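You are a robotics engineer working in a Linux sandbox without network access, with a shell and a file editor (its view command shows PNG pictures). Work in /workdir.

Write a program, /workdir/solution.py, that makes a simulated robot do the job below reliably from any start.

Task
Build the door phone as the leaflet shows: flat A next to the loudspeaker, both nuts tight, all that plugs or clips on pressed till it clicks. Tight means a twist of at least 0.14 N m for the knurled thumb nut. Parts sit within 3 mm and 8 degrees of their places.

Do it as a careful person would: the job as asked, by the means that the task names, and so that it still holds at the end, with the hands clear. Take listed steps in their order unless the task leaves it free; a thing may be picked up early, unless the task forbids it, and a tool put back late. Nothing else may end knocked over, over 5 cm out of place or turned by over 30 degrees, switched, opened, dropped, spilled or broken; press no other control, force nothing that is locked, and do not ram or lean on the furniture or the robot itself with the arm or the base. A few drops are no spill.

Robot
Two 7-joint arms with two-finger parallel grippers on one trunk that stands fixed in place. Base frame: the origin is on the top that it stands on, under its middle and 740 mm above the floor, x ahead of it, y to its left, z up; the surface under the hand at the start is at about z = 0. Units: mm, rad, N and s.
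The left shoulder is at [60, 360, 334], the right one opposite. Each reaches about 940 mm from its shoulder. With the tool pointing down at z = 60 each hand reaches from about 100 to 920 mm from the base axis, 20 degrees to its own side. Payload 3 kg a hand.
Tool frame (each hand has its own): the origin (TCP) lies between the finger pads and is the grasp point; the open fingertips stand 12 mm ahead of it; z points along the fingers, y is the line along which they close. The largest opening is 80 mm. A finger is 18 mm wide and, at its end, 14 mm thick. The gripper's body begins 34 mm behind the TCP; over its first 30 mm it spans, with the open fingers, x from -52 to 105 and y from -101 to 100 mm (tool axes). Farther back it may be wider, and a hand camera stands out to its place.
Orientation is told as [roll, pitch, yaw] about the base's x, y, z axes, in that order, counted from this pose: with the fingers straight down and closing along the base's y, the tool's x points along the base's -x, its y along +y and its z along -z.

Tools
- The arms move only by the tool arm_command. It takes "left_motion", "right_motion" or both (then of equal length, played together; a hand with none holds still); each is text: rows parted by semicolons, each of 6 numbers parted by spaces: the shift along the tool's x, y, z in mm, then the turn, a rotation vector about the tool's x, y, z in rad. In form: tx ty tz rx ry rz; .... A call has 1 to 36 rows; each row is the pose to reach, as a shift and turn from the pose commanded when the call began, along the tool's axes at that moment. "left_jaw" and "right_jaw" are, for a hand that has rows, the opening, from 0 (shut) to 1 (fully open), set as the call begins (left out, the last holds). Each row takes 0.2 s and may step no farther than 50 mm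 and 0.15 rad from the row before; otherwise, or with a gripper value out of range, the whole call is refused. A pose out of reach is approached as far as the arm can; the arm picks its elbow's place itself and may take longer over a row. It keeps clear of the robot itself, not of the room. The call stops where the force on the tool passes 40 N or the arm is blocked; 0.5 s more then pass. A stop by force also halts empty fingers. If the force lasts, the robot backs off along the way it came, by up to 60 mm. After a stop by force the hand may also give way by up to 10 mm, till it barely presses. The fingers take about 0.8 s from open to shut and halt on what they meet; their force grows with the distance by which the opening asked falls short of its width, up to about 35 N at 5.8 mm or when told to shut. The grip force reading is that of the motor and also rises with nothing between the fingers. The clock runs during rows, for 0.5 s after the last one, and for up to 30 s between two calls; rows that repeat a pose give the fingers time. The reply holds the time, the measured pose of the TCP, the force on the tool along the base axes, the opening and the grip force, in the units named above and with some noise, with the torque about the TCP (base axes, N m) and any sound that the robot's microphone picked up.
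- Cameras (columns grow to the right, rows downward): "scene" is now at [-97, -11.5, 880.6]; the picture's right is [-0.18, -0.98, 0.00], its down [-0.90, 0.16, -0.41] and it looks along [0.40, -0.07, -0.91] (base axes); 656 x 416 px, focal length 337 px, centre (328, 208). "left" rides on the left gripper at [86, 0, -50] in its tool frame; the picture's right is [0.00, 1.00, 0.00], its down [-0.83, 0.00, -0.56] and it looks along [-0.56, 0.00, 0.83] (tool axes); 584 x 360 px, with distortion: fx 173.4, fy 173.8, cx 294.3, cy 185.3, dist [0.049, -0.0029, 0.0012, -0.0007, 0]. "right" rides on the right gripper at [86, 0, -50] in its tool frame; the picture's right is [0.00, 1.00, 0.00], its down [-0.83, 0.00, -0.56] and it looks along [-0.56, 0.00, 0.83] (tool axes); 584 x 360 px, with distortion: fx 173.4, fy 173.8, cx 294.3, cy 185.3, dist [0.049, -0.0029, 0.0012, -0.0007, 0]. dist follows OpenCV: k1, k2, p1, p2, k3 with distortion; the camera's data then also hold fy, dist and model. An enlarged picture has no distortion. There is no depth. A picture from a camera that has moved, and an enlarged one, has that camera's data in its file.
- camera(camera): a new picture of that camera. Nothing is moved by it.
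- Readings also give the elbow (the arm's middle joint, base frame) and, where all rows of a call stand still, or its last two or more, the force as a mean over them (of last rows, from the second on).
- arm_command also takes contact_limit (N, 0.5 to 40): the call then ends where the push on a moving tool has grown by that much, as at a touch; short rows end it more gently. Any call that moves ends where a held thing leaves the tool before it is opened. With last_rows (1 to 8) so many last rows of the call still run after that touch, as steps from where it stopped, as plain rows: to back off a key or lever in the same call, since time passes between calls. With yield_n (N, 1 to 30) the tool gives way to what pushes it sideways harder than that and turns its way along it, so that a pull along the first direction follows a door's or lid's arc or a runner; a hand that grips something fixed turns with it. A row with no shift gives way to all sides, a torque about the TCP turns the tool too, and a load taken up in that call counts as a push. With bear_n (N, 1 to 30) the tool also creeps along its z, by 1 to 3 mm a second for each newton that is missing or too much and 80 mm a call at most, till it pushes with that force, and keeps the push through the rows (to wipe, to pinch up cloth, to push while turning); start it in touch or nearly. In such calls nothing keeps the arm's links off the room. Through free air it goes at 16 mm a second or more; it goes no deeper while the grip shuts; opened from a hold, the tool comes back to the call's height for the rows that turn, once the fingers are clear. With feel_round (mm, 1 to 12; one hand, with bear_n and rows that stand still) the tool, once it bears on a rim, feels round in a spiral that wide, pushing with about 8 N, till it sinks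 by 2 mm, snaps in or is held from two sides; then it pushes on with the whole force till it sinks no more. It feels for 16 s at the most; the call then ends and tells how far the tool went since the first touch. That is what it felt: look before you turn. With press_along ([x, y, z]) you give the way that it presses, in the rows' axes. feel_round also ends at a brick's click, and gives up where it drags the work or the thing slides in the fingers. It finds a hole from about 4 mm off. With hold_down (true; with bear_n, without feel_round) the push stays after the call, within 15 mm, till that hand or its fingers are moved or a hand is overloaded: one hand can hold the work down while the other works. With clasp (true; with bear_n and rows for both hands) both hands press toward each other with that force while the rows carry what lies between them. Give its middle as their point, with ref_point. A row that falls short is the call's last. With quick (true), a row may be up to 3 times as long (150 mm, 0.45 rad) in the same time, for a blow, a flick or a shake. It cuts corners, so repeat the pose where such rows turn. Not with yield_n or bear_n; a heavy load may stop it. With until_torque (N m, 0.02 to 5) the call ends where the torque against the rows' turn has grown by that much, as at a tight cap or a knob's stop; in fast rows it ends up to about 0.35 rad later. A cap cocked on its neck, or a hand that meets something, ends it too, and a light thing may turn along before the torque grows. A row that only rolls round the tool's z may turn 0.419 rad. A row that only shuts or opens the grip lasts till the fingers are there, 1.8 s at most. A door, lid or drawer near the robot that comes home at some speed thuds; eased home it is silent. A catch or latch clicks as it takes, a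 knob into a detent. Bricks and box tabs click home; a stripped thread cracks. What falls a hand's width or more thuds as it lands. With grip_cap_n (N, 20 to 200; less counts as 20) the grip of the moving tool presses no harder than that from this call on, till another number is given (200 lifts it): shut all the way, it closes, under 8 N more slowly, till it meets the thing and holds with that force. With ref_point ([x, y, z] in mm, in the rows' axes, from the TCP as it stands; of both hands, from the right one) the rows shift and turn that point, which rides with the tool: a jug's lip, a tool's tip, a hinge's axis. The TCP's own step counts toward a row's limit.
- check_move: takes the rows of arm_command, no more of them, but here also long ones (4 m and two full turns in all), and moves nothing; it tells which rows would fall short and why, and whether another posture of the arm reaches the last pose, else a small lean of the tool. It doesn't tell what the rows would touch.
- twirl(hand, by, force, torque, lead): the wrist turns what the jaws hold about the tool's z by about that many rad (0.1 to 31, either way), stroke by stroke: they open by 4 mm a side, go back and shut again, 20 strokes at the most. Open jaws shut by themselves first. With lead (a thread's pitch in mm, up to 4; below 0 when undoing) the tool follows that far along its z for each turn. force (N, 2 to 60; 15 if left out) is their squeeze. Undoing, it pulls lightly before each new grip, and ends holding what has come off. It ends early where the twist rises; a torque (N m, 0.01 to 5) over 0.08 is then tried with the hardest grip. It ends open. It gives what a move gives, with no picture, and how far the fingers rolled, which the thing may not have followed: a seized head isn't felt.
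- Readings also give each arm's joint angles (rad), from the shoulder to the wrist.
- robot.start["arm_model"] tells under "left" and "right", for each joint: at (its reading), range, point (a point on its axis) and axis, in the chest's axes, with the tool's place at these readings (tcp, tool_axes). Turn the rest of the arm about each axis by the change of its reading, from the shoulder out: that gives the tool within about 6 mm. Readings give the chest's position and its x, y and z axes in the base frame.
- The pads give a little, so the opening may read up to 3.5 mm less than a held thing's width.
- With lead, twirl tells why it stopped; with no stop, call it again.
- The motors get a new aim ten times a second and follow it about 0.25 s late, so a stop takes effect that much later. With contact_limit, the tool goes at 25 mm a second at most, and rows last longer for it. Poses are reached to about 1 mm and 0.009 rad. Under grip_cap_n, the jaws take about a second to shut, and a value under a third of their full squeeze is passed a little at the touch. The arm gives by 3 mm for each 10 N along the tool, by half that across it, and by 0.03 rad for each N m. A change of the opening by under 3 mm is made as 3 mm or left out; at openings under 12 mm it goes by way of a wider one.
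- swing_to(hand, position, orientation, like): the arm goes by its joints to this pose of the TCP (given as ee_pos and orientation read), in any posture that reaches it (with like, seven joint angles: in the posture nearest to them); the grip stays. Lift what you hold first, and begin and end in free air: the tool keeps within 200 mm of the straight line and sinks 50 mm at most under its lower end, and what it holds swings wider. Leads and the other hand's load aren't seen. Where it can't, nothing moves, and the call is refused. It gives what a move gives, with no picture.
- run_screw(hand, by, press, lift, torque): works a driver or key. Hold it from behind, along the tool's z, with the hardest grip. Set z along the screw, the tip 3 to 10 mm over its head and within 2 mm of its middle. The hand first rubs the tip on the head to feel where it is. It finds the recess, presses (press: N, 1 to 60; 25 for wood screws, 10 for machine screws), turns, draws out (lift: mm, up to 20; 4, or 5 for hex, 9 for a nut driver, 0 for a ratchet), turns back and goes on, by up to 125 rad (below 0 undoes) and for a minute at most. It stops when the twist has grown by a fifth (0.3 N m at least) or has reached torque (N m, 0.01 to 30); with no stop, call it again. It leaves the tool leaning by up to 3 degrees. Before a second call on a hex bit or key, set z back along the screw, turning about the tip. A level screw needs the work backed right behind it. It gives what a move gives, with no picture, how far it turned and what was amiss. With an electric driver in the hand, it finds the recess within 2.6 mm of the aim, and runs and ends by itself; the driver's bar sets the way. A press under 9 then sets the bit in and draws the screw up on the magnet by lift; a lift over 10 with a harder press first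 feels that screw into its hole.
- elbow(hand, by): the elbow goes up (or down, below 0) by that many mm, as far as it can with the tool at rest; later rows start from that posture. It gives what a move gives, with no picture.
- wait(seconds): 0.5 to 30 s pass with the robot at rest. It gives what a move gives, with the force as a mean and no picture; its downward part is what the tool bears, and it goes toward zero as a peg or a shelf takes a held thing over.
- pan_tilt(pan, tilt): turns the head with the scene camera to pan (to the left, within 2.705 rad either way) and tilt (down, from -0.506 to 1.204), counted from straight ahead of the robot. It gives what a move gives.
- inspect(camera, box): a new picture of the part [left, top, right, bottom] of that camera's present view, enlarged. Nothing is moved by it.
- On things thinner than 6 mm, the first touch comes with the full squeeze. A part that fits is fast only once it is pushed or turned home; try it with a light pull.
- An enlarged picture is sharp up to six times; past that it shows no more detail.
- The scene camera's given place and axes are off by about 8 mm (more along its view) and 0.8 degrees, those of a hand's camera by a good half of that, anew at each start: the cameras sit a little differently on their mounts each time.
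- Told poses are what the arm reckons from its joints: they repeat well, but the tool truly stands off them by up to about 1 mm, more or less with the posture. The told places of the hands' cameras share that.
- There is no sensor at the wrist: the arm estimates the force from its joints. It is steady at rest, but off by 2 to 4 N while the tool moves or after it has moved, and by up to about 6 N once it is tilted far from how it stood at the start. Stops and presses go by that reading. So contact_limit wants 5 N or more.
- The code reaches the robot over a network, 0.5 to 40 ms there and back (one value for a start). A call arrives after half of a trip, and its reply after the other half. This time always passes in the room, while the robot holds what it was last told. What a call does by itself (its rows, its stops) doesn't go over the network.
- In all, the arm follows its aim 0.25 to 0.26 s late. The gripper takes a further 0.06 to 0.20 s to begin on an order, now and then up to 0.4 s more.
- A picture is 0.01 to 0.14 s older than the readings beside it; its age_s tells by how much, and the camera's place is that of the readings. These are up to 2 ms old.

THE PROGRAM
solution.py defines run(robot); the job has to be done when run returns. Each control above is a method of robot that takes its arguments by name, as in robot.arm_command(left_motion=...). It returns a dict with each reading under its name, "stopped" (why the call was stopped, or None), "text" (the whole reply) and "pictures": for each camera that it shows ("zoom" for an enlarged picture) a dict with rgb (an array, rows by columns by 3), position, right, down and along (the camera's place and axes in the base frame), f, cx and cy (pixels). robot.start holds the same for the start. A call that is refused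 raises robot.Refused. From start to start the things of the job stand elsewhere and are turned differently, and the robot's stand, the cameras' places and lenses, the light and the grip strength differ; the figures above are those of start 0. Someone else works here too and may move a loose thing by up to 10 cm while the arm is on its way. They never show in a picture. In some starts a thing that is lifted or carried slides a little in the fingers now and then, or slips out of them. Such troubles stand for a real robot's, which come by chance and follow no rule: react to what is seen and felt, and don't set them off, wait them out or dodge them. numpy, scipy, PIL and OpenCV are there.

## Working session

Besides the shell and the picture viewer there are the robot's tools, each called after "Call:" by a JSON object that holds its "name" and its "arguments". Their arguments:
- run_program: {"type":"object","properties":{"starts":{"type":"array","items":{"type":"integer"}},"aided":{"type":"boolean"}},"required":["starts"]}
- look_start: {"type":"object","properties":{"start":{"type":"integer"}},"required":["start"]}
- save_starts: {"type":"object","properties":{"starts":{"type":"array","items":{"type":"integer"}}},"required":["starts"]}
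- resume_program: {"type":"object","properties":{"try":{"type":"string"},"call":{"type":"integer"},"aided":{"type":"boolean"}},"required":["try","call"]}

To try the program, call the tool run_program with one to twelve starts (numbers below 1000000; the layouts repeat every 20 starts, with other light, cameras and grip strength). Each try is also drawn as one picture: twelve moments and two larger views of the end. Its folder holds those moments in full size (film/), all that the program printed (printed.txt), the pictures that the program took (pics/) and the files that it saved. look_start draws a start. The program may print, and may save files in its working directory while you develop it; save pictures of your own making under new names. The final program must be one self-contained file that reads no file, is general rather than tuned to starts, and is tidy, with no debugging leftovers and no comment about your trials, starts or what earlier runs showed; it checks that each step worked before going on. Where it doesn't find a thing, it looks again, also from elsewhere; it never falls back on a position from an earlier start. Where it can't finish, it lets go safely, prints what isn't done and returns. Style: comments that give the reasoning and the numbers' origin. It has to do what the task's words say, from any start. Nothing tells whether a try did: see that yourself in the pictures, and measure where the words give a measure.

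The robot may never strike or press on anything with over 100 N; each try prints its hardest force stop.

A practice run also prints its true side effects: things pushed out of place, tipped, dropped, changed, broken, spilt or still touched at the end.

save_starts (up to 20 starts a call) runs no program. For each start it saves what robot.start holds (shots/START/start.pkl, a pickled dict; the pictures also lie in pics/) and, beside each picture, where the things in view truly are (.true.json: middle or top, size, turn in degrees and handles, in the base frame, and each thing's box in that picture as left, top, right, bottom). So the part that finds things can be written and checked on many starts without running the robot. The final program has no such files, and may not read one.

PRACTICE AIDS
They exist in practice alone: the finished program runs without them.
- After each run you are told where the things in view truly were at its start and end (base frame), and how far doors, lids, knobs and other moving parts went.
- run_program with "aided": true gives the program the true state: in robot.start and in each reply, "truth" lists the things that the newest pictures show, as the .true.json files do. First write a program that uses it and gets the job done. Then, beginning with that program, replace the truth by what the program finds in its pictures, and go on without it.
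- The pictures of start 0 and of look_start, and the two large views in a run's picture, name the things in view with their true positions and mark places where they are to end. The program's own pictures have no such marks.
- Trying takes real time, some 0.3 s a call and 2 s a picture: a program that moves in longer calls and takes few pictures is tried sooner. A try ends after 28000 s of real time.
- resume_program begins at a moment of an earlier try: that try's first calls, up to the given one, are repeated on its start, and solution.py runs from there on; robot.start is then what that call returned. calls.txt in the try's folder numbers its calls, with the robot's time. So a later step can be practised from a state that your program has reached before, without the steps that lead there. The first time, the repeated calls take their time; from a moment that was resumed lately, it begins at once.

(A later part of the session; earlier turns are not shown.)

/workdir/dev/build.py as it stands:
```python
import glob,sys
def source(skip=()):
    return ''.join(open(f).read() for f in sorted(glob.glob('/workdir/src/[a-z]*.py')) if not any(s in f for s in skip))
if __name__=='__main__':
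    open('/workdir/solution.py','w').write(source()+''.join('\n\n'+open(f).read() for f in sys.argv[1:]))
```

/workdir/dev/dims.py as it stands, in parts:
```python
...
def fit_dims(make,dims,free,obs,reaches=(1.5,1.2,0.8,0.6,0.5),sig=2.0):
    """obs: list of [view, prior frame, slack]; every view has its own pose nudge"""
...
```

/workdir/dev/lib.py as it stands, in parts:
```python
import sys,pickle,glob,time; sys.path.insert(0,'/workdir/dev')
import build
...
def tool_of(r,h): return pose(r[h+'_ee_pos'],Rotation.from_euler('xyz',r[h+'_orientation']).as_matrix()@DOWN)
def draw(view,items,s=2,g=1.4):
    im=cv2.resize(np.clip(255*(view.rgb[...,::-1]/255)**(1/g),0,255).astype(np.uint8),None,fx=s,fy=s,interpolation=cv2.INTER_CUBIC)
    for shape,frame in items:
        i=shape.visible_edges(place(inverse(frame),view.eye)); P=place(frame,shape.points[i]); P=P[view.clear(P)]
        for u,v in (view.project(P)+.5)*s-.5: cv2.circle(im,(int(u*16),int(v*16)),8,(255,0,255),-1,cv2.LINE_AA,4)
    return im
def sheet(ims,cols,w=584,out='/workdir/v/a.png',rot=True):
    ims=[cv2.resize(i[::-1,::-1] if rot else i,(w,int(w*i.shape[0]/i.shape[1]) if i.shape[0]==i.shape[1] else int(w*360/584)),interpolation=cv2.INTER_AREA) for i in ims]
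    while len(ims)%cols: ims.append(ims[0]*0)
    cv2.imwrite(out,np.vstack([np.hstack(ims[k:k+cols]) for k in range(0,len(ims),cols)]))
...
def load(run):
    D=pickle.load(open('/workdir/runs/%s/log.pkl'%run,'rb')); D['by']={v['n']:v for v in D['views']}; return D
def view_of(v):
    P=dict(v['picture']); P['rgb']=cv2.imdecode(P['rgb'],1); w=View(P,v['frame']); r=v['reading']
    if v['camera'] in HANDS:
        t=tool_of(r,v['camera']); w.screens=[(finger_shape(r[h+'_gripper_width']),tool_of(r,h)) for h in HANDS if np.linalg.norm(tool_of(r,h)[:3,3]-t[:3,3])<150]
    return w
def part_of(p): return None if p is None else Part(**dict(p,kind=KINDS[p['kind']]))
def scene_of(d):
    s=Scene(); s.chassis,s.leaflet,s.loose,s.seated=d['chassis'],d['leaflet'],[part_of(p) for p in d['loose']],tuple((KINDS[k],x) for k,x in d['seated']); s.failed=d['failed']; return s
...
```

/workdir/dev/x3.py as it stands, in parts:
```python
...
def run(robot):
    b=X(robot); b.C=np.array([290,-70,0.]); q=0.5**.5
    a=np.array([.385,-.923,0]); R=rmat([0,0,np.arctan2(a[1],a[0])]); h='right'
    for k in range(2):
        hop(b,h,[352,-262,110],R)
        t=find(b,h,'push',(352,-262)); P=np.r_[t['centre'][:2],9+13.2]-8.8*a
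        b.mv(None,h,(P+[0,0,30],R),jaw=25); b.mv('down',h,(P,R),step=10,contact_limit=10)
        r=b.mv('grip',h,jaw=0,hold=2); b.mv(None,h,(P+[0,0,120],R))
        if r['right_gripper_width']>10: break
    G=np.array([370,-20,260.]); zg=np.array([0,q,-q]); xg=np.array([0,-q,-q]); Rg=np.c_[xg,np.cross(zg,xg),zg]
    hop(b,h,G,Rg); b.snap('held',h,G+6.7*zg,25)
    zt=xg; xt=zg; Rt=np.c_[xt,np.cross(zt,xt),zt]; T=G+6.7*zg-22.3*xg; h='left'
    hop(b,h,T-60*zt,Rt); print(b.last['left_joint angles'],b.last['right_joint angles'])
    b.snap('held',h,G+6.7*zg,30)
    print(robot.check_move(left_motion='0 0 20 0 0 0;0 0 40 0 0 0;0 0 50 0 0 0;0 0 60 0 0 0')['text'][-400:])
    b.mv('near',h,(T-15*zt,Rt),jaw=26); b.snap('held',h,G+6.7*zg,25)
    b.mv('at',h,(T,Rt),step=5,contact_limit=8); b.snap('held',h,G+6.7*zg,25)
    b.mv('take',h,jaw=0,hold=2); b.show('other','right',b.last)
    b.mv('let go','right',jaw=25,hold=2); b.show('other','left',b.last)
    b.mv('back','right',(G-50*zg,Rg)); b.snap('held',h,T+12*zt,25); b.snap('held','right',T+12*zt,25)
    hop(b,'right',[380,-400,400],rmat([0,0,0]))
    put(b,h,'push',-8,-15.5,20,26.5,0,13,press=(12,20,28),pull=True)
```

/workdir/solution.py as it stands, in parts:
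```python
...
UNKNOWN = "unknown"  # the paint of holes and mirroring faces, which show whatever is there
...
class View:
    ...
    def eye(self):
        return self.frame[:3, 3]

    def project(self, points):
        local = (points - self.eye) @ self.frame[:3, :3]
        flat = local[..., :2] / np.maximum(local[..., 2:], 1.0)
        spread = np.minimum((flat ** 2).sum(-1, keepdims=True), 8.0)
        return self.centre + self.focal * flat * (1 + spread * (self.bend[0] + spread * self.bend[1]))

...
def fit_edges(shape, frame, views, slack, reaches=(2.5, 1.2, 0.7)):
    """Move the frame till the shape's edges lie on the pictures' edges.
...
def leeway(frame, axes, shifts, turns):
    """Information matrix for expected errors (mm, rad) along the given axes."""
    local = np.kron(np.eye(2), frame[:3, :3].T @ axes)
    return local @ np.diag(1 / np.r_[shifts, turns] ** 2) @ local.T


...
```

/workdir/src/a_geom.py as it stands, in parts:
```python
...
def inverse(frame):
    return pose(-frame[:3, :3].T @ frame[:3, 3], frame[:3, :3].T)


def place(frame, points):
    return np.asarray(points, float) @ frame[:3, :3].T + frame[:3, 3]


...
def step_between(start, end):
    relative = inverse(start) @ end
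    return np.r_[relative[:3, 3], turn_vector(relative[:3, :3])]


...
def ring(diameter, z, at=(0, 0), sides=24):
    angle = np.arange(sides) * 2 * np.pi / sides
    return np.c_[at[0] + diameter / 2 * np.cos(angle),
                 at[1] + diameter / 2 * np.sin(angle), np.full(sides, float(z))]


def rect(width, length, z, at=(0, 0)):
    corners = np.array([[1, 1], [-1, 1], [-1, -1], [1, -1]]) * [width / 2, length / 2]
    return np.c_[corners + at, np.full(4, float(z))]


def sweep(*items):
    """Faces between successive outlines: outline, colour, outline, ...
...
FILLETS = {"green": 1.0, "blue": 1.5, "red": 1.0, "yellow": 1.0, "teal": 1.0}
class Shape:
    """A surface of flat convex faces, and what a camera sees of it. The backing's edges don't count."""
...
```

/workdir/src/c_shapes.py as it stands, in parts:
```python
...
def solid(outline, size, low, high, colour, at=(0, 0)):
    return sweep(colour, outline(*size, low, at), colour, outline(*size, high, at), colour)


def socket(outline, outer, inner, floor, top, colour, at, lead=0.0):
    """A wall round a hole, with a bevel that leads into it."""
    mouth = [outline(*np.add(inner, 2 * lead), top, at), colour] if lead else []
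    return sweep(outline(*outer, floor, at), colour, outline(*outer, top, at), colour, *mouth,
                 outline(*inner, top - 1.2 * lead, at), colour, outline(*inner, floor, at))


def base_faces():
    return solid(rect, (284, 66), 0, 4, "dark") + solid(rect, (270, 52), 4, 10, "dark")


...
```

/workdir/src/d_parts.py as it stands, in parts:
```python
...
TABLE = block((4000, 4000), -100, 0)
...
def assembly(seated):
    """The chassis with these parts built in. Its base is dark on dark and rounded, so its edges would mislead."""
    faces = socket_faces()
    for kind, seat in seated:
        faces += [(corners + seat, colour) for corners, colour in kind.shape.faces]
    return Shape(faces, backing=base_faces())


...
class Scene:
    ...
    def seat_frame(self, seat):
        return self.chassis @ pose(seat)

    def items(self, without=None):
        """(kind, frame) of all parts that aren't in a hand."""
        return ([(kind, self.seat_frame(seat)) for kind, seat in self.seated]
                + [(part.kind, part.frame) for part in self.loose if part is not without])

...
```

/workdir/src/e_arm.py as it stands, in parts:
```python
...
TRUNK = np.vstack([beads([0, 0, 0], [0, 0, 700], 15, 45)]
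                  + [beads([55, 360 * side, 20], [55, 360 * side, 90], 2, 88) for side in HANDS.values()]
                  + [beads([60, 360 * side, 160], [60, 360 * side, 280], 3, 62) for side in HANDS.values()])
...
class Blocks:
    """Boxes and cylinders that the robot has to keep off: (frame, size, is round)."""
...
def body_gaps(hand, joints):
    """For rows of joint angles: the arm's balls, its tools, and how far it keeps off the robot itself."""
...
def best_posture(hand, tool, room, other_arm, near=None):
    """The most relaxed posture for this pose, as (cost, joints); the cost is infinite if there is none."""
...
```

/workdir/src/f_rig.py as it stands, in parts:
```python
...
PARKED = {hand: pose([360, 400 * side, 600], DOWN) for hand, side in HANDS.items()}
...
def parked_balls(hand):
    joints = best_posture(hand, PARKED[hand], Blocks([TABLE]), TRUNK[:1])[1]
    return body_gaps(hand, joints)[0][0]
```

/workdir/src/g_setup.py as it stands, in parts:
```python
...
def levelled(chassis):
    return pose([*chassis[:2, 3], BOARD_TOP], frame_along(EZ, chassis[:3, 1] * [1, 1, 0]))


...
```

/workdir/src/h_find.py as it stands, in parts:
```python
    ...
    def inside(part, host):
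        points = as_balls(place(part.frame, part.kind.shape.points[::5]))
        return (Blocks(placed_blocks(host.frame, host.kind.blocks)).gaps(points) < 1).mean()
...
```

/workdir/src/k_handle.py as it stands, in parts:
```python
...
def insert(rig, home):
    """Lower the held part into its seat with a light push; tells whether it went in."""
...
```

```bash
cd /workdir && cat > dev/p.sh <<'E'
# p.sh RUN [from] [to]: compact log
awk -v a=${2:-0} -v b=${3:-99999} '{ if ($1 ~ /^[0-9]+$/) n=$1; if (n>=a && n<=b) print }' /workdir/runs/$1/printed.txt | sed -E "s/array\(//g; s/ +/ /g; s/\[ /[/g; s/ \]/]/g; s/stopped in row [0-9]+ \((left|right) hand\): //; s/, as far along as the tool got//; s/swing_to was refused: //; s/; nothing moved//; s/-?0\. /0 /g; s/-?0\.\]/0]/g" | cut -c1-${W:-170}
E
bash dev/p.sh 027_start0 55 246; echo; bash dev/p.sh 027_start7 150 356
```

```text
 59 102 look r True True 0.71 [163.6 95.5 14.6] moved 2.0 err[-0.4 0.5 -0.4] tilt 0/0 yaw 136/136
 62 105 look r False False 0.71 [163.6 95.5 14.6] moved 0.0 err[79.6 -41.5 -0.4] tilt 0/0 yaw 136/153
camera module: the camera module isn't where it was
 62 105 == hunt (124s)
 66 113 == take camera module (129s)
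 71 123 look r True True 0.68 [83.7 138.1 14.3] moved 0.9 err[-0.3 1.1 -0.7] tilt 0/0 yaw 152/153
 73 126 look r False True 0.61 [83.1 138. 14.2] moved 0.6 err[-0.9 1. -0.8] tilt 0/0 yaw 152/153
 76 131 gripped r w29.1/30 open +12.0 lean 15/14 [-3.07 0 22.47]
 79 133 hold 0.86 change [-0.62 -0.4 0.06 0 0.01 0] err[0 0.8 -0.4] tilt 0/0 yaw 153/153
 79 133 == seat_part camera module (149s)
 85 141 hold 0.84 change [-0.06 -0.01 0.22 0 -0.04 0] err[-0.8 0.2 0.3] tilt 2/0 yaw -90/-90
 86 141 chassis [289.82 -69.41 8.81] change [-0.63 -0.42 -0.08] 0.86/368
 89 144 hold 0.81 change [0.14 0.22 -0.16 0 0.01 0] err[-0.6 0.3 0.4] tilt 0/2 yaw -89/-90
 89 144 chassis [289.75 -70.57 8.71] change [1.16 -0.08 -0.1] 0.68/371
 92 148 > arm_c r [290.5 21.1 45.4] F [-1. 2.4 -1.5] TOUCH
 96 153 > arm_c r [290.7 21.3 42.5] F [-3.1 -1.4 18.2] heard: snap
 96 153 pressed 33.0 F [-2.9 -2.5 17.1] left 0.6
 97 154 inserted True [0.75 0.24 0.63] F [-0.4 4.2 3.7]
 100 157 chassis [289.62 -69.97 9.33] change [-0.59 -0.13 0.62] 0.72/933
 100 157 SITS True 0.80 [0.13 -0.01 -0.04] err[-1.5 0.7 0] tilt 0/1 yaw -89/-90
 100 157 == take loudspeaker (185s)
 105 164 look r True True 0.65 [255.3 124.9 17.] moved 3.5 err[-0.7 0.9 0] tilt 0/0
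 108 170 look r False True 0.66 [255.4 125. 17.3] moved 0.4 err[-0.6 1. 0.3] tilt 0/0
 112 176 gripped r w34.3/36 open +12.0 lean 0/0 [0 0 19.75]
 115 178 hold 0.85 change [-0.55 -0.58 0.33 0 0 0] err[-0.5 1.3 0.6] tilt 0/0
 115 178 == seat_part loudspeaker (207s)
 120 184 hold 0.85 change [0.57 0.55 -0.17 0 0 0] err[0.4 -0.1 0.2] tilt 0/1
 121 184 chassis [291.16 -70.19 8.67] change [0.22 1.54 -0.66] 0.93/547
 124 188 hold 0.90 change [-0.23 -0.55 0.1 0 0 0] err[0.6 0.1 0.7] tilt 0/0
 124 188 chassis [291.26 -70.25 8.81] change [0.06 0.1 0.14] 0.85/462
 127 192 > arm_c r [290.2 -22.1 40] F [-0.5 0.2 0.6] TOUCH
 129 194 pressed 12.0 F [0.4 -4. 11.] left 0.9
 130 195 inserted True [0.09 -0.05 0.95] F [-0.7 -0.8 3.6]
 133 198 chassis [291.1 -69.89 8.66] change [-0.36 -0.16 -0.15] 0.68/862
 133 198 SITS True 0.92 [-0.42 -0.17 1.24] err[1. 0.5 0.4] tilt 0/0
 133 198 == take fob reader (232s)
 138 208 look r True True 0.81 [159.3 175.6 9.5] moved 0.4 err[0.3 0.6 -0.5] tilt 0/0 yaw 101/102
 140 211 look r False True 0.75 [159.1 175.6 9.3] moved 0.3 err[0.1 0.6 -0.7] tilt 0/0 yaw 101/102
 143 216 gripped r w39.3/40 open +12.0 lean 15/14 [-2.48 0 21.25]
 146 218 hold 0.86 change [-0.42 -0.72 0.48 0 0.01 0] err[0.5 0.4 -0.5] tilt 0/0 yaw 101/101
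 146 218 == seat_part fob reader (252s)
 150 227 hold 0.84 change [-1.12 -0.06 0.03 0 0 0] err[-1.1 1. 0] tilt 0/0 yaw -89/-90
 151 227 chassis [289.54 -69.78 8.71] change [-0.11 -1.57 0.04] 0.92/521
 154 231 hold 0.86 change [0.08 0.08 0.17 0 0 0] err[-0.7 1.4 -0.6] tilt 0/0 yaw -90/-90
 154 231 chassis [289.59 -69.71 8.73] change [-0.07 0.05 0.02] 0.82/404
 157 234 > arm_c r [290.1 -159.7 41.9] F [-0.4 0.8 1.8] TOUCH
 160 238 > arm_c r [290.1 -160 40.5] F [-1.1 -7.7 22.8] heard: snap
 160 238 pressed 33.0 F [-0.4 -9.2 21.4] left 0.2
 161 239 inserted True [-0.07 0.75 0.15] F [-0.2 0.9 1.]
 164 242 chassis [289.51 -69.77 8.52] change [0.06 -0.08 -0.21] 0.86/620
 164 242 SITS True 0.87 [0.55 0.05 -0.23] err[-0.6 -0.3 -1.] tilt 0/0 yaw -90/-90
 164 242 == take name plate A (283s)
 169 254 look l True True 0.67 [303.4 -410.7 21.] moved 0.7 err[0.4 0.3 -1.] tilt 0/0 yaw -108/-109
 171 257 look l False True 0.65 [303.4 -411.4 21.] moved 0.7 err[0.4 -0.4 -1.] tilt 0/0 yaw -108/-109
 175 264 gripped l w25.2/26 open +12.0 lean 14/14 [-2.51 0 25.37]
 178 266 hold 0.85 change [-1.63 0.8 0.23 -0.01 0.02 -0.01] err[0.3 -0.3 -0.7] tilt 1/0 yaw -108/-108
 178 266 == seat_part name plate A (304s)
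 182 270 hold 0.86 change [1.18 -0.12 -0.43 0 -0.07 0] err[0.2 -0.1 -0.7] tilt 3/1 yaw -89/-90
 182 270 == seat_part name plate A (310s)
 184 271 hold 0.91 change [-0.89 0.08 0.44 0 0.07 0] err[1.2 0 -0.5] tilt 3/2 yaw -90/-90
 184 271 == seat_part name plate A (311s)
 186 272 hold 0.83 change [0.61 -0.1 -1.19 0 0.05 0] err[0.4 -1.1 -1.2] tilt 2/1 yaw -89/-90
 186 272 == seat_part name plate A (313s)
 188 273 hold 0.87 change [0.15 -0.18 1.15 0 -0.11 0.01] err[0.7 -0.1 -1.] tilt 6/4 yaw -89/-90
 188 273 == set_down (315s)
 192 281 > arm_c l [388.9 111.8 34.] F [0.3 -0.2 1.] TOUCH
 194 284 == take name plate A (325s)
 198 288 look l True True 0.73 [388.7 110.7 21.3] moved 0.6 err[-0.3 -0.3 -0.7] tilt 0/0 yaw -90/-90
 200 290 look l False True 0.70 [389.3 110.5 21.2] moved 0.7 err[0.3 -0.5 -0.8] tilt 0/0 yaw -90/-90
 203 295 gripped l w25.2/26 open +12.0 lean 0/0 [0 0 24.25]
 206 297 hold 0.86 change [0.24 0.33 -0.58 0 0 0] err[0.3 -0.3 -1.] tilt 0/0 yaw -90/-90
 206 297 == seat_part name plate A (339s)
 210 300 hold 0.87 change [0.01 -0.05 0.48 0 0 0] err[0.8 0 -0.4] tilt 0/0 yaw -89/-90
 211 300 chassis [290.69 -69.87 9.21] change [0.09 1.18 0.69] 0.91/681
 214 304 hold 0.84 change [-0.07 0.07 -0.15 0 0.02 0] err[0.8 -0.1 -0.8] tilt 1/1 yaw -90/-90
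 214 304 chassis [290.89 -69.75 9.1] change [-0.12 0.2 -0.11] 0.86/463
 219 310 pressed 12.0 F [-2.5 1.3 10.1] left -0.7
 220 312 inserted True [0.12 -0.66 -0.69] F [0.5 1.2 6.]
 223 314 chassis [291.17 -69.86 8.99] change [0.12 0.28 -0.12] 0.88/930
 223 314 SITS True 0.91 [1. 0.05 -0.32] err[0.2 -0.3 -0.8] tilt 2/0 yaw -90/-90
 223 314 == take name plate B (363s)
 225 319 REFUSED it found no way there {'hand': 'left', 'position': [258.16, -393.6 , 150]), 'orientation': [0 , -0.26, -2.02]), 'like': [1.19, 0.84, 0.13, 1.34, 0.11, 0.
 227 321 REFUSED it found no way there {'hand': 'left', 'position': [258.16, -393.6 , 150]), 'orientation': [0 , -0.26, -2.02]), 'like': [1.19, 0.84, 0.13, 1.34, 0.11, 0.
 229 322 REFUSED it found no way there {'hand': 'left', 'position': [258.16, -393.6 , 150]), 'orientation': [0 , -0.26, -2.02]), 'like': [1.19, 0.84, 0.13, 1.34, 0.11, 0.
 231 323 REFUSED it found no way there {'hand': 'left', 'position': [258.16, -393.6 , 150]), 'orientation': [0 , -0.26, -2.02]), 'like': [1.19, 0.84, 0.13, 1.34, 0.11, 0.
 233 324 REFUSED it found no way there {'hand': 'left', 'position': [258.16, -393.6 , 150]), 'orientation': [0 , -0.26, -2.02]), 'like': [1.19, 0.84, 0.13, 1.34, 0.11, 0.
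 235 326 REFUSED it found no way there {'hand': 'left', 'position': [258.16, -393.6 , 150]), 'orientation': [0 , -0.26, -2.02]), 'like': [1.19, 0.84, 0.13, 1.34, 0.11, 0.
name plate B: the left arm finds no way to [255. -399. 126.]
 235 326 == take name plate B (373s)
 236 326 REFUSED it found no way there {'hand': 'left', 'position': [258.16, -393.6 , 150]), 'orientation': [0 , -0.26, -2.02]), 'like': [1.19, 0.84, 0.13, 1.34, 0.11, 0.
 238 330 REFUSED it found no way there {'hand': 'left', 'position': [258.16, -393.6 , 150]), 'orientation': [0 , -0.26, -2.02]), 'like': [1.19, 0.84, 0.13, 1.34, 0.11, 0.
 240 332 REFUSED it found no way there {'hand': 'left', 'position': [258.16, -393.6 , 150]), 'orientation': [0 , -0.26, -2.02]), 'like': [1.19, 0.84, 0.13, 1.34, 0.11, 0.
 242 334 REFUSED it found no way there {'hand': 'left', 'position': [258.16, -393.6 , 150]), 'orientation': [0 , -0.26, -2.02]), 'like': [1.19, 0.84, 0.13, 1.34, 0.11, 0.
 244 335 REFUSED it found no way there {'hand': 'left', 'position': [258.16, -393.6 , 150]), 'orientation': [0 , -0.26, -2.02]), 'like': [1.19, 0.84, 0.13, 1.34, 0.11, 0.
 246 336 REFUSED it found no way there {'hand': 'left', 'position': [258.16, -393.6 , 150]), 'orientation': [0 , -0.26, -2.02]), 'like': [1.19, 0.84, 0.13, 1.34, 0.11, 0.
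name plate B: the left arm finds no way to [255. -399. 126.]
 246 336 == take name plate B (382s)

 151 225 gripped r w34.6/36 open +12.0 lean 0/0 [0 0 19.75]
 154 227 hold 0.87 change [-0.2 0.6 0.05 -0.01 0 0] err[-0.6 0.8 0.8] tilt 0/0
 154 227 == seat_part loudspeaker (265s)
 158 236 hold 0.89 change [0.52 -0.81 -0.27 0 0 0] err[-0.8 0.6 0.5] tilt 0/0
 159 236 chassis [339.8 80.03 8.85] change [0.2 -0.38 -0.5] 0.70/570
 163 241 hold 0.88 change [-0.02 0.05 0.29 0 0 0] err[-0.8 0.4 1.] tilt 0/0
 163 241 chassis [339.72 80.36 9.35] change [-0.33 -0.08 0.49] 0.68/446
 166 245 > arm_c r [340.2 128.4 39.7] F [1.2 0.3 0.6] TOUCH
 169 248 pressed 12.0 F [-3.6 -5.6 13.2] left 0.8
 170 250 inserted True [0.31 0.43 0.77] F [0.6 -0.3 3.2]
 173 253 chassis [339.64 80.62 9.26] change [-0.26 -0.08 -0.09] 0.75/970
 173 253 SITS True 0.95 [0.01 0 0.31] err[-0.4 -0.4 0.3] tilt 0/0
 173 253 == take fob reader (298s)
 178 260 look r True True 0.78 [215.2 111.2 9.7] moved 3.1 err[-0.8 0.2 -0.3] tilt 0/0 yaw 48/49
 180 262 look r False True 0.79 [215.1 111.2 9.7] moved 0.1 err[-0.9 0.2 -0.3] tilt 0/0 yaw 48/49
 184 268 gripped r w39.0/40 open +12.0 lean 0/0 [0 0 22.25]
 187 270 hold 0.89 change [0.6 0.84 -0.11 0.01 0 0.01] err[-0.2 0.2 0] tilt 0/0 yaw 49/49
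 187 270 == seat_part fob reader (315s)
 192 276 hold 0.90 change [-0.5 -0.78 0.03 0.01 0 -0.01] err[-0.7 -0.3 0.6] tilt 0/1 yaw -90/-90
 193 276 chassis [339.63 80.39 8.69] change [0.24 0 -0.57] 0.87/322
 196 280 hold 0.88 change [0.29 0.01 0.21 0 0 0] err[0 0 -0.1] tilt 0/0 yaw -90/-90
 196 280 chassis [339.79 80.38 9.06] change [0.01 0.16 0.37] 0.86/497
 199 283 > arm_c r [340.1 -11.9 43.8] F [0.2 -1.2 8.] TOUCH
 202 287 > arm_c r [340.1 -11.9 42.6] F [-0.6 -4.7 19.5] heard: snap
 202 287 pressed 33.0 F [-1.6 -6.7 17.9] left 0.3
 203 288 inserted True [0.1 -0.1 0.32] F [0.9 -0.6 5.4]
 206 292 chassis [339.92 80.32 8.86] change [0.06 0.13 -0.2] 0.89/898
 206 292 SITS True 0.95 [0.15 0 0.19] err[0 0.2 -0.2] tilt 0/0 yaw -89/-90
 206 292 == take name plate A (347s)
 212 306 look l True True 0.71 [374.7 -309. 6.7] moved 0.6 err[0.7 0 -0.3] tilt 90/90 yaw -105/55
 215 309 look l False True 0.71 [374.8 -308.5 6.3] moved 0.7 err[0.8 0.5 -0.7] tilt 90/90 yaw -120/55
 219 315 gripped l w25.0/26 open +7.0 lean 0/90 [9.25 0 27.5]
 222 317 hold 0.86 change [0.46 -0.26 0.34 -0.01 -0.01 0] err[0.5 0.3 -0.1] tilt 91/90 yaw -82/-22
 222 317 == set_down (371s)
 227 327 > arm_c l [425.5 79.4 24.6] F [0.4 -0.1 -1.2] TOUCH
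 229 329 == take name plate A (381s)
 234 335 look l True True 0.72 [410.8 80.3 15.8] moved 0.9 err[0.8 0.3 -0.2] tilt 90/90 yaw -19/-178
 236 337 look l False True 0.70 [410.7 80 15.6] moved 0.4 err[0.7 0 -0.4] tilt 90/90 yaw -6/-178
 239 342 gripped l w25.0/26 open +12.0 lean 14/105 [10.9 0 13.08]
 242 344 hold 0.84 change [-0.18 0.28 0.43 0 -0.01 0] err[0.1 0 -0.7] tilt 90/90 yaw -5/-40
 242 344 == hand_over name plate A (396s)
 244 346 REFUSED it found no way there {'hand': 'left', 'position': [369.97, 80.67, 158.85]), 'orientation': [-0.6 , -0.53, -1.23]), 'like': [0.2 , 0.05, 0.29, 2.57, 1.02
 247 351 hold 0.90 change [0.45 -0.25 -0.09 0.01 0 0] err[0.3 -0.5 -0.6] tilt 73/72 yaw 36/37
 249 354 hold 0.90 change [0.23 -0.08 -0.71 0.01 -0.01 0] err[0.3 1.1 -0.6] tilt 73/72 yaw 36/38
 254 361 gripped r w13.1/14 open +10.0 lean 72/0 [0 0 29.75]
 257 364 hold 0.97 change [-0.09 -0.01 0.09 -0.01 0 0] err[-0.2 0.6 -0.3] tilt 72/72 yaw 37/38
 257 364 == seat_part name plate A (419s)
 262 373 hold 0.97 change [-0.4 -1.34 -0.06 -0.02 0 0.01] err[-0.6 0.9 -0.3] tilt 1/1 yaw -89/-90
 263 373 chassis [340.46 81.24 9.77] change [-0.91 0.54 0.91] 0.73/1257
 266 376 hold 0.97 change [0.21 -0.25 0.15 0 0.01 0] err[-0.7 -0.3 -0.4] tilt 0/1 yaw -90/-91
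 266 376 chassis [340.45 80.85 9.78] change [0.39 -0.01 0.02] 0.73/958
 269 380 > arm_c r [351.1 88.8 56.] F [0.1 -0.3 1.1] TOUCH
 272 384 pressed 12.0 F [-1.3 -1. 10.5] left 5.3
 274 390 > arm_c r [349.2 88. 49.3] F [0.9 0.5 1.2] the right tool went since the first touch: [-2.2, -0.2, -6.9] / it sank and bears again, or is held from two sides; th
 277 394 pressed 12.0 F [-2.2 -3.6 12.2] left -1.5
 278 395 inserted True [-0.79 0.23 -1.47] F [0.6 -0.2 3.5]
 281 398 chassis [340.62 81.29 10.16] change [-0.45 0.17 0.37] 0.73/1186
 281 398 SITS True 0.96 [-0.04 -0.19 -1.28] err[-1. 0.3 -0.5] tilt 1/0 yaw -90/-90
 281 398 == take name plate B (471s)
 287 411 look l True True 0.73 [331.8 -301. 12.2] moved 0.3 err[0.8 0 -0.8] tilt 0/0 yaw -81/-82
 289 413 look l False True 0.72 [332.1 -301.2 12.3] moved 0.3 err[1.1 -0.2 -0.7] tilt 0/0 yaw -81/-82
 293 419 gripped l w25.3/26 open +12.0 lean 0/0 [0 0 24.25]
 296 421 hold 0.84 change [-0.32 0.62 -0.71 -0.01 -0.02 0.01] err[1.3 -0.1 -1.4] tilt 1/0 yaw -80/-81
 296 421 == seat_part name plate B (490s)
 300 427 hold 0.89 change [-0.21 -0.21 -0.21 0.01 0.01 0] err[0.6 0 -1.3] tilt 0/2 yaw -90/-91
 301 427 chassis [340.99 79.8 8.24] change [1.5 0.36 -1.91] 0.89/746
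 305 431 hold 0.78 change [0.29 -0.03 1.05 -0.01 0.02 0] err[1.4 -0.1 -0.5] tilt 1/1 yaw -89/-90
 305 431 chassis [341.14 80.29 9.15] change [-0.48 0.15 0.91] 0.82/593
 308 435 > arm_c l [348.8 55.3 43.6] F [1.2 0 -3.4] TOUCH
 310 438 pressed 12.0 F [-1.7 3.8 11.3] left -0.1
 311 439 inserted True [-0.23 -0.39 0.05] F [0.7 0.9 0.1]
 314 442 chassis [340.86 80.11 8.26] change [0.18 -0.29 -0.89] 0.79/901
 314 442 SITS True 0.97 [0.31 -0.34 0.59] err[0.5 -0.6 -0.7] tilt 2/0 yaw -90/-90
 314 442 == take name plate C (521s)
 319 449 look l True True 0.64 [305.9 -109.4 21.9] moved 1.4 err[0.9 0.6 -1.1] tilt 5/0 yaw -89/-90
 322 452 look l False True 0.56 [305.8 -110.8 21.6] moved 1.5 err[0.8 -0.8 -1.4] tilt 0/0 yaw -90/-90
 324 454 look l False True 0.58 [305.8 -110.4 21.8] moved 0.5 err[0.8 -0.4 -1.2] tilt 0/0 yaw -89/-90
 328 460 gripped l w25.3/26 open +12.0 lean 0/0 [0 0 24.25]
 331 461 hold 0.75 change [-0.86 0.62 -0.28 -0.01 0 0.01] err[0.6 0.5 -0.8] tilt 0/0 yaw -89/-90
 331 461 == seat_part name plate C (543s)
 336 466 hold 0.82 change [-0.41 0.13 0.03 0 0 0] err[1.1 0.3 -1.2] tilt 0/0 yaw -90/-90
 337 466 chassis [341.01 79.99 8.77] change [0.13 0.16 0.51] 0.91/663
 340 470 hold 0.87 change [-0.38 0.2 -0.47 0 0 0.01] err[0.6 0.7 -1.3] tilt 0/1 yaw -89/-90
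 340 470 chassis [341.17 79.95 8.39] change [0.03 0.16 -0.38] 0.89/496
 344 474 pressed 12.0 F [-0.6 4.2 10.3] left -0.8
 345 476 inserted True [0.27 0.72 -0.75] F [0.8 2.9 0.5]
 348 479 chassis [341.03 79.89 8.21] change [0.06 -0.14 -0.17] 0.85/785
 348 479 SITS True 0.97 [0.08 -0.03 0.38] err[1. -0.6 -0.9] tilt 1/0 yaw -90/-90
 348 479 == take bell push (571s)
 350 482 REFUSED it found no way there {'hand': 'left', 'position': [287.99, -262.63, 150]), 'orientation': [-0.09, 0.52, -2.16]), 'like': [1.03, 0.88, 0.43, 1.24, -0.61,
 352 485 REFUSED it found no way there {'hand': 'left', 'position': [287.99, -262.63, 150]), 'orientation': [-0.09, 0.52, -2.16]), 'like': [1.36, 0.83, -0.07, 1.26, -0.27
 353 485 REFUSED it found no way there {'hand': 'left', 'position': [287.99, -262.63, 150]), 'orientation': [-0.09, 0.52, -2.16]), 'like': [1.03, 0.88, 0.43, 1.24, -0.61,
 355 487 REFUSED it found no way there {'hand': 'left', 'position': [287.99, -262.63, 150]), 'orientation': [-0.09, 0.52, -2.16]), 'like': [1.36, 0.83, -0.07, 1.26, -0.27
 356 487 REFUSED it found no way there {'hand': 'left', 'position': [287.99, -262.63, 150]), 'orientation': [-0.09, 0.52, -2.16]), 'like': [1.03, 0.88, 0.43, 1.24, -0.61,
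```

```bash
cd /workdir/dev && cat > /tmp/a.py <<'E'
import sys; sys.path.insert(0,'/workdir/dev')
from lib import *
O=parked_balls('right')
def rep(tag,q,h='left',O=O):
    b,t,own=body_gaps(h,np.array(q)); b=b[0]
    d=np.linalg.norm(b[:,None,:3]-O[None,:,:3],axis=-1)-b[:,None,3]-O[None,:,3]; i,j=np.unravel_index(d.argmin(),d.shape)
    T=np.linalg.norm(b[6:,None,:3]-TRUNK[None,:,:3],axis=-1)-b[6:,None,3]-TRUNK[None,:,3]; k,l=np.unravel_index(T.argmin(),T.shape)
    print(tag,t[0,:3,3].round(),'own %.0f other %.0f (%d,%d) trunk %.0f (%d,%d)'%(own[0],d.min(),i,j,T.min(),k+6,l))
for q in ([1.19,0.84,0.13,1.34,0.11,0.78,-0.83],[1.36,0.83,-0.07,1.26,-0.27,1.48,-0.75],[1.03,0.88,0.43,1.24,-0.61,1.4,-.7],[1.26,0.46,-0.1,1.08,-0.35,1.51,-0.73],[1.18,0.62,-0.17,1.02,-0.38,1.35,-0.73]): rep('NO ',q)
for q in ([1.04,0.63,0.14,1.24,0.05,0.76,-0.8],[1.1,0.74,0.12,1.29,0.08,0.77,-0.81],[1.12,0.63,0.14,1.33,0.08,0.82,-0.81],[1.33,0.48,0.05,1.24,-0.33,1.66,-0.72],[1.33,0.61,0.01,1.27,-0.3,1.61,-0.73],[1.22,0.71,-0.06,1.16,-0.36,1.48,-0.72],[1.03,0.84,-0.17,0.9,-0.48,1.1,-0.72]): rep('ok ',q)
D=load('027_start0'); rep('ok ',D['by'][169]['reading']['left_joint angles']); print(D['by'][169]['reading']['right_joint angles'], best_posture('right', PARKED['right'], Blocks([TABLE]), TRUNK[:1]))
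E
OPENBLAS_NUM_THREADS=1 python3 /tmp/a.py; grep -h "REFUSED" ../runs/027_start7/printed.txt | head -1
```

```text
NO  [ 259. -392.  149.] own 37 other 76 (14,2) trunk 25 (6,10)
NO  [ 289. -263.  153.] own 77 other 57 (14,2) trunk -4 (6,10)
NO  [ 288. -302.  152.] own 73 other 71 (14,2) trunk 49 (6,10)
NO  [ 391. -262.  493.] own 233 other -13 (17,51) trunk 59 (6,12)
NO  [ 493. -265.  432.] own 294 other -18 (16,29) trunk 59 (6,11)
ok  [ 393. -392.  373.] own 181 other 16 (16,71) trunk 68 (6,11)
ok  [ 349. -394.  254.] own 116 other 88 (16,71) trunk 52 (6,10)
ok  [ 315. -393.  314.] own 96 other 43 (16,71) trunk 51 (6,11)
ok  [ 256. -263.  389.] own 129 other 62 (15,51) trunk 35 (9,13)
ok  [ 271. -263.  291.] own 89 other 45 (30,2) trunk 21 (6,11)
ok  [ 399. -264.  280.] own 172 other 66 (16,71) trunk 36 (6,10)
ok  [ 617. -260.  359.] own 362 other 102 (16,71) trunk 96 (6,10)
ok  [ 311. -385.  126.] own 80 other 122 (14,2) trunk 48 (6,9)
[-0.061, -0.688, -0.038, 2.005, -0.03, 1.822, -0.096] (np.float64(0.0005014127940070799), array([-0.07, -0.69, -0.04,  2.  , -0.02,  1.82, -0.1 ]))
 244  346 REFUSED swing_to was refused: it found no way there; nothing moved {'hand': 'left', 'position': array([369.97,  80.67, 158.85]), 'orientation': array([-0.6 , -0.53, -1.23]), 'like': array([ 0.2 ,  0.05,  0.29,  2.57,  1.02,  0.94, -1.71])} from [ 0.91 -0.04 -0.23  2.73 -0.61  0.31  1.26]
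```

```bash
cd /workdir/dev && cat > ov.py <<'E'
# ov.py RUN n n ...: overlay of the state that followed each view
from lib import *
D=load(sys.argv[1]); ns=[int(x) for x in sys.argv[2:] if x.isdigit()]; ims=[]
later=sorted([(v['n']-.5,v['state']) for v in D['views']]+list(D['states'].items()),key=lambda x:x[0])
for n in ns:
    v=D['by'][n]; w=view_of(v); st=next((s for k,s in later if k>=n),v['state']); sc=scene_of(st); items=[(assembly(sc.seated),sc.chassis)]+[(p.kind.shape,p.frame) for p in sc.loose if w.inside(w.project(p.middle),-50)]
    p=part_of(st['held'])
    if p: F=tool_of(v['reading'],p.hand)@inverse(p.hold); items.append((p.kind.shape,F))
    if '-f' in sys.argv: items+=w.screens; w.screens=[]
    ims.append(draw(w,items if '-n' not in sys.argv else [],2))
c=2 if len(ims)<=4 else 3
sheet(ims,c,800 if c==2 else 620)
E
OPENBLAS_NUM_THREADS=1 python3 ov.py 027_start7 257 263 266 305 -f
```

```text
(no output)
```

View /workdir/v/a.png

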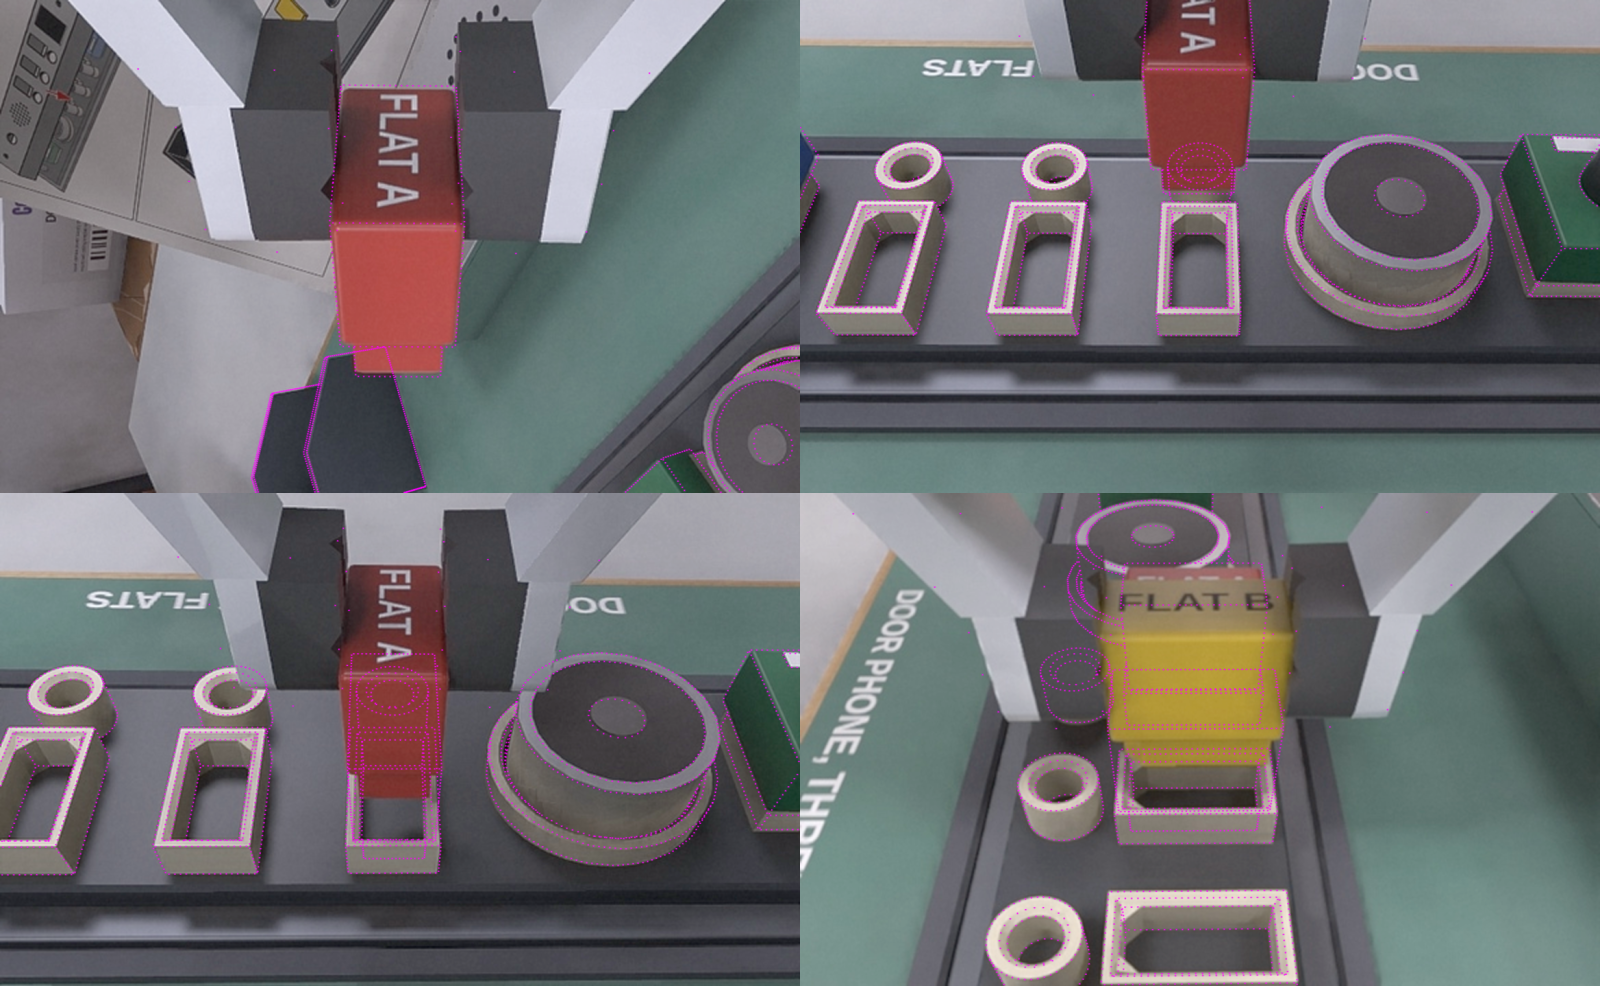

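```bash
cd /workdir/dev && cat > d_ch3.py <<'E'
from dims import *
import lib
def chassis(cx,cw,cwi,sx,so,si,sh,fx,fw,fl,fwi,fli,x0,dx,py,pw,pl,pwi,pli,ph,uy,uo,ui,lead,st,ch,pd,pz,seated=()):
    f=(socket(rect,(cw,cw),(cwi,cwi),10,ch,"cream",(cx,0),lead)+socket(ring,(so,),(si,),10,sh,"cream",(sx,0),lead)+socket(rect,(fw,fl),(fwi,fli),10,ch,"cream",(fx,0),lead))
    for x in (x0,x0+dx,x0+2*dx):
        f+=socket(rect,(pw,pl),(pwi,pli),10,ph,"cream",(x,py),lead)+socket(ring,(uo,),(ui,),10,ph,"cream",(x,uy),lead)
    for at in ((-st,0),(st,0)):
        f+=sweep(ring(pd,10,at),"dark",ring(pd,pz,at),"dark",ring(5,pz,at),"steel",ring(5,40.5,at),"steel",ring(3,42,at),"steel")
    return Shape(f,1.013,backing=base_faces())
obs=[]
for run in ('027_start0','027_start7','026_start7'):
    D=load(run)
    for v in D['views']:
        st=v['state']
        if v['camera']=='scene' or st['chassis'] is None or v['n']<55 or v['n']>(190 if '026' in run else 999): continue
        loc=place(inverse(st['chassis']),v['point'])
        if abs(loc[0])>130 or abs(loc[1])>20 or v['half']<38 or (st['held'] is None and v['half']<43): continue
        w=view_of(v); sc=scene_of(st); p=part_of(st['held'])
        if np.linalg.norm(w.eye-v['point'])>170: continue
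        if p: w.screens.append((p.kind.shape,tool_of(v['reading'],p.hand)@inverse(p.hold)))
        for k,seat in sc.seated: w.screens.append((k.shape,sc.seat_frame(seat)))
        for q in sc.loose:
            if np.linalg.norm(q.middle-v['point'])<20: w.screens.append((q.kind.shape,q.frame))
        F=levelled(sc.chassis); fit=fit_edges(assembly(()),F,[w],leeway(F,np.eye(3),[2,2,1],[.003,.003,.01]))
        if fit.found>.6 and fit.length>150: obs.append([w,levelled(fit.frame),leeway(F,np.eye(3),[2,2,.4],[.003,.003,.01])]); print(run[-6:],v['n'],v['camera'][0],'%.2f %.1f'%(fit.found,fit.frame[2,3]),end=' | ')
d=dict(cx=-90,cw=27,cwi=20.8,sx=-48,so=43.2,si=37,sh=15,fx=92,fw=25,fl=33,fwi=18.7,fli=26.7,x0=-8,dx=32,py=9,pw=16,pl=28,pwi=11.6,pli=23.7,ph=18,uy=-15.5,uo=14.3,ui=8.6,lead=.9,st=122,ch=16,pd=9.2,pz=31)
print(len(obs))
d,cur=fit_dims(chassis,d,[k for k in d if k not in('x0','py','ph')],obs,(1.0,.7,.5))
print(np.round([c[2,3] for c in cur],1))
E
time OPENBLAS_NUM_THREADS=1 python3 d_ch3.py
```

```text
start0 86 r 0.86 8.8 | start0 89 r 0.77 8.9 | start0 100 r 0.81 9.4 | start0 121 r 0.93 8.7 | start0 124 r 0.91 8.8 | start0 133 r 0.89 8.6 | start0 150 r 0.90 9.3 | start0 151 r 0.92 8.7 | start0 154 r 0.82 8.7 | start0 164 r 0.88 8.5 | start0 211 l 0.91 8.9 | start0 214 l 0.93 8.8 | start0 223 l 0.91 8.9 | start7 94 r 0.93 9.0 | start7 97 r 0.92 8.9 | start7 109 r 0.91 9.2 | start7 159 r 0.92 8.8 | start7 163 r 0.84 9.1 | start7 173 r 0.85 8.9 | start7 192 r 0.90 9.0 | start7 193 r 0.87 8.7 | start7 196 r 0.86 9.1 | start7 206 r 0.91 8.7 | start7 263 r 0.83 9.0 | start7 266 r 0.87 9.0 | start7 281 r 0.84 9.2 | start7 301 l 0.90 8.3 | start7 305 l 0.91 8.6 | start7 314 l 0.90 8.4 | start7 337 l 0.91 8.8 | start7 340 l 0.91 8.5 | start7 348 l 0.90 8.5 | start7 92 r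 0.92 8.9 | start7 95 r 0.92 8.8 | start7 107 r 0.87 8.9 | start7 139 r 0.94 8.7 | start7 142 r 0.84 8.9 | start7 151 r 0.87 8.9 | start7 169 r 0.91 9.2 | start7 170 r 0.90 8.7 | start7 173 r 0.86 9.0 | start7 183 r 0.89 8.9 | 42
cx=-89.91(0.06) cw=26.89(0.04) cwi=20.71(0.05) sx=-47.95(0.03) so=43.18(0.03) si=36.99(0.03) sh=15.01(0.02) fx=91.87(0.07) fw=24.89(0.04) fl=32.90(0.04) fwi=18.59(0.04) fli=26.73(0.05) dx=31.97(0.02) pw=15.94(0.02) pl=27.93(0.02) pwi=11.64(0.02) pli=23.64(0.03) uy=-15.45(0.02) uo=14.18(0.02) ui=8.64(0.03) lead=0.96(0.01) st=121.66(0.08) ch=16.01(0.02) pd=9.61(0.04) pz=31.10(0.05)
[9.  8.9 9.5 8.9 8.9 8.8 9.2 8.9 8.9 8.7 9.  8.9 9.  9.1 9.  9.2 8.9 9.1 9.  9.1 9.  9.2 9.  9.1 9.1 9.4 8.5 8.7 8.6 9.  8.7 8.7 9.  8.9 9.  8.8 9.  8.9 9.3 9.  9.1 9.1]
real	0m20.387s
user	0m18.685s
sys	0m0.381s
```

```bash
cd /workdir/dev && cat > d_pl.py <<'E'
from dims import *
import lib
def plate(w,l,z0,z1,fw,fl,r,zf):
    for c in ('red','yellow','teal'): lib.FILLETS[c]=r
    return Shape(sweep(rect(fw,fl,zf),UNKNOWN,rect(fw,fl,z0))+solid(rect,(w,l),z0,z1,COL),0.713)
def get(run,n):
    D=L[run]; later=sorted([(v['n']-.5,v['state']) for v in D['views']]+list(D['states'].items()),key=lambda x:x[0])
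    v=D['by'][n]; st=next(s for k,s in later if k>=n); p=part_of(st['held']); w=view_of(v)
    if p: F=tool_of(v['reading'],p.hand)@inverse(p.hold); return [w,F,leeway(F,np.eye(3),[3,3,3],[.03]*3)]
    p=min(scene_of(st).loose,key=lambda p:np.linalg.norm(p.middle-v['point'])); F=p.frame.copy(); z=place(F,p.kind.shape.corners)[:,2].min(); F[2,3]+=9*(z>5)-z
    return [w,F,leeway(F,np.eye(3),[2,2,.2],[.005,.005,.05])]
L={r:load('027_start%d'%r) for r in (0,7)}
COL='red'
obs=[get(0,n) for n in (169,171,178,182,184,198,200,206,210)]+[get(7,n) for n in (212,215,222,234,236,242,247,257,262)]
d=dict(w=14,l=26,z0=7,z1=25,fw=11,fl=23,r=1.0,zf=0)
d,cur=fit_dims(plate,d,[k for k in d if k not in ('w','l')],obs)
for c,o in zip(cur,obs): print(step_between(o[1],c))
sheet([draw(obs[k][0],[(plate(**d),cur[k])],2) for k in (1,3,10,13,14,15)],3,620)
E
OPENBLAS_NUM_THREADS=1 python3 d_pl.py
```

```text
z0=6.01(0.32) z1=24.11(0.35) fw=10.87(0.11) fl=22.90(0.11) r=1.18(0.14) zf=-0.69(0.35)
[ 0.5   0.   -0.04  0.   -0.    0.  ]
[ 0.84 -0.82  1.72  0.    0.   -0.  ]
[ 0.05 -0.04  0.94  0.   -0.   -0.01]
[ 0.47 -0.08  0.81 -0.   -0.   -0.  ]
[ 0.3  -0.07  0.88 -0.   -0.   -0.01]
[ 0.53 -0.02 -0.02  0.    0.   -0.  ]
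[ 0.31  0.28  0.36  0.   -0.   -0.  ]
[ 0.2  -0.07  0.88 -0.   -0.01 -0.  ]
[ 0.29 -0.03  0.84 -0.   -0.01  0.  ]
[-0.12  0.    0.87  0.   -0.    0.  ]
[0. 0. 0. 0. 0. 0.]
[ 0.36 -0.02  1.   -0.   -0.02 -0.01]
[-0.08  0.03  0.78  0.01 -0.    0.  ]
[ 0.  0.  0. -0.  0. -0.]
[-0.11  0.06  0.73  0.    0.01  0.  ]
[ 0.37 -0.27 -0.15 -0.   -0.   -0.  ]
[0.01 0.51 1.23 0.   0.   0.  ]
[-0.08  0.6   1.26  0.03  0.   -0.  ]
```

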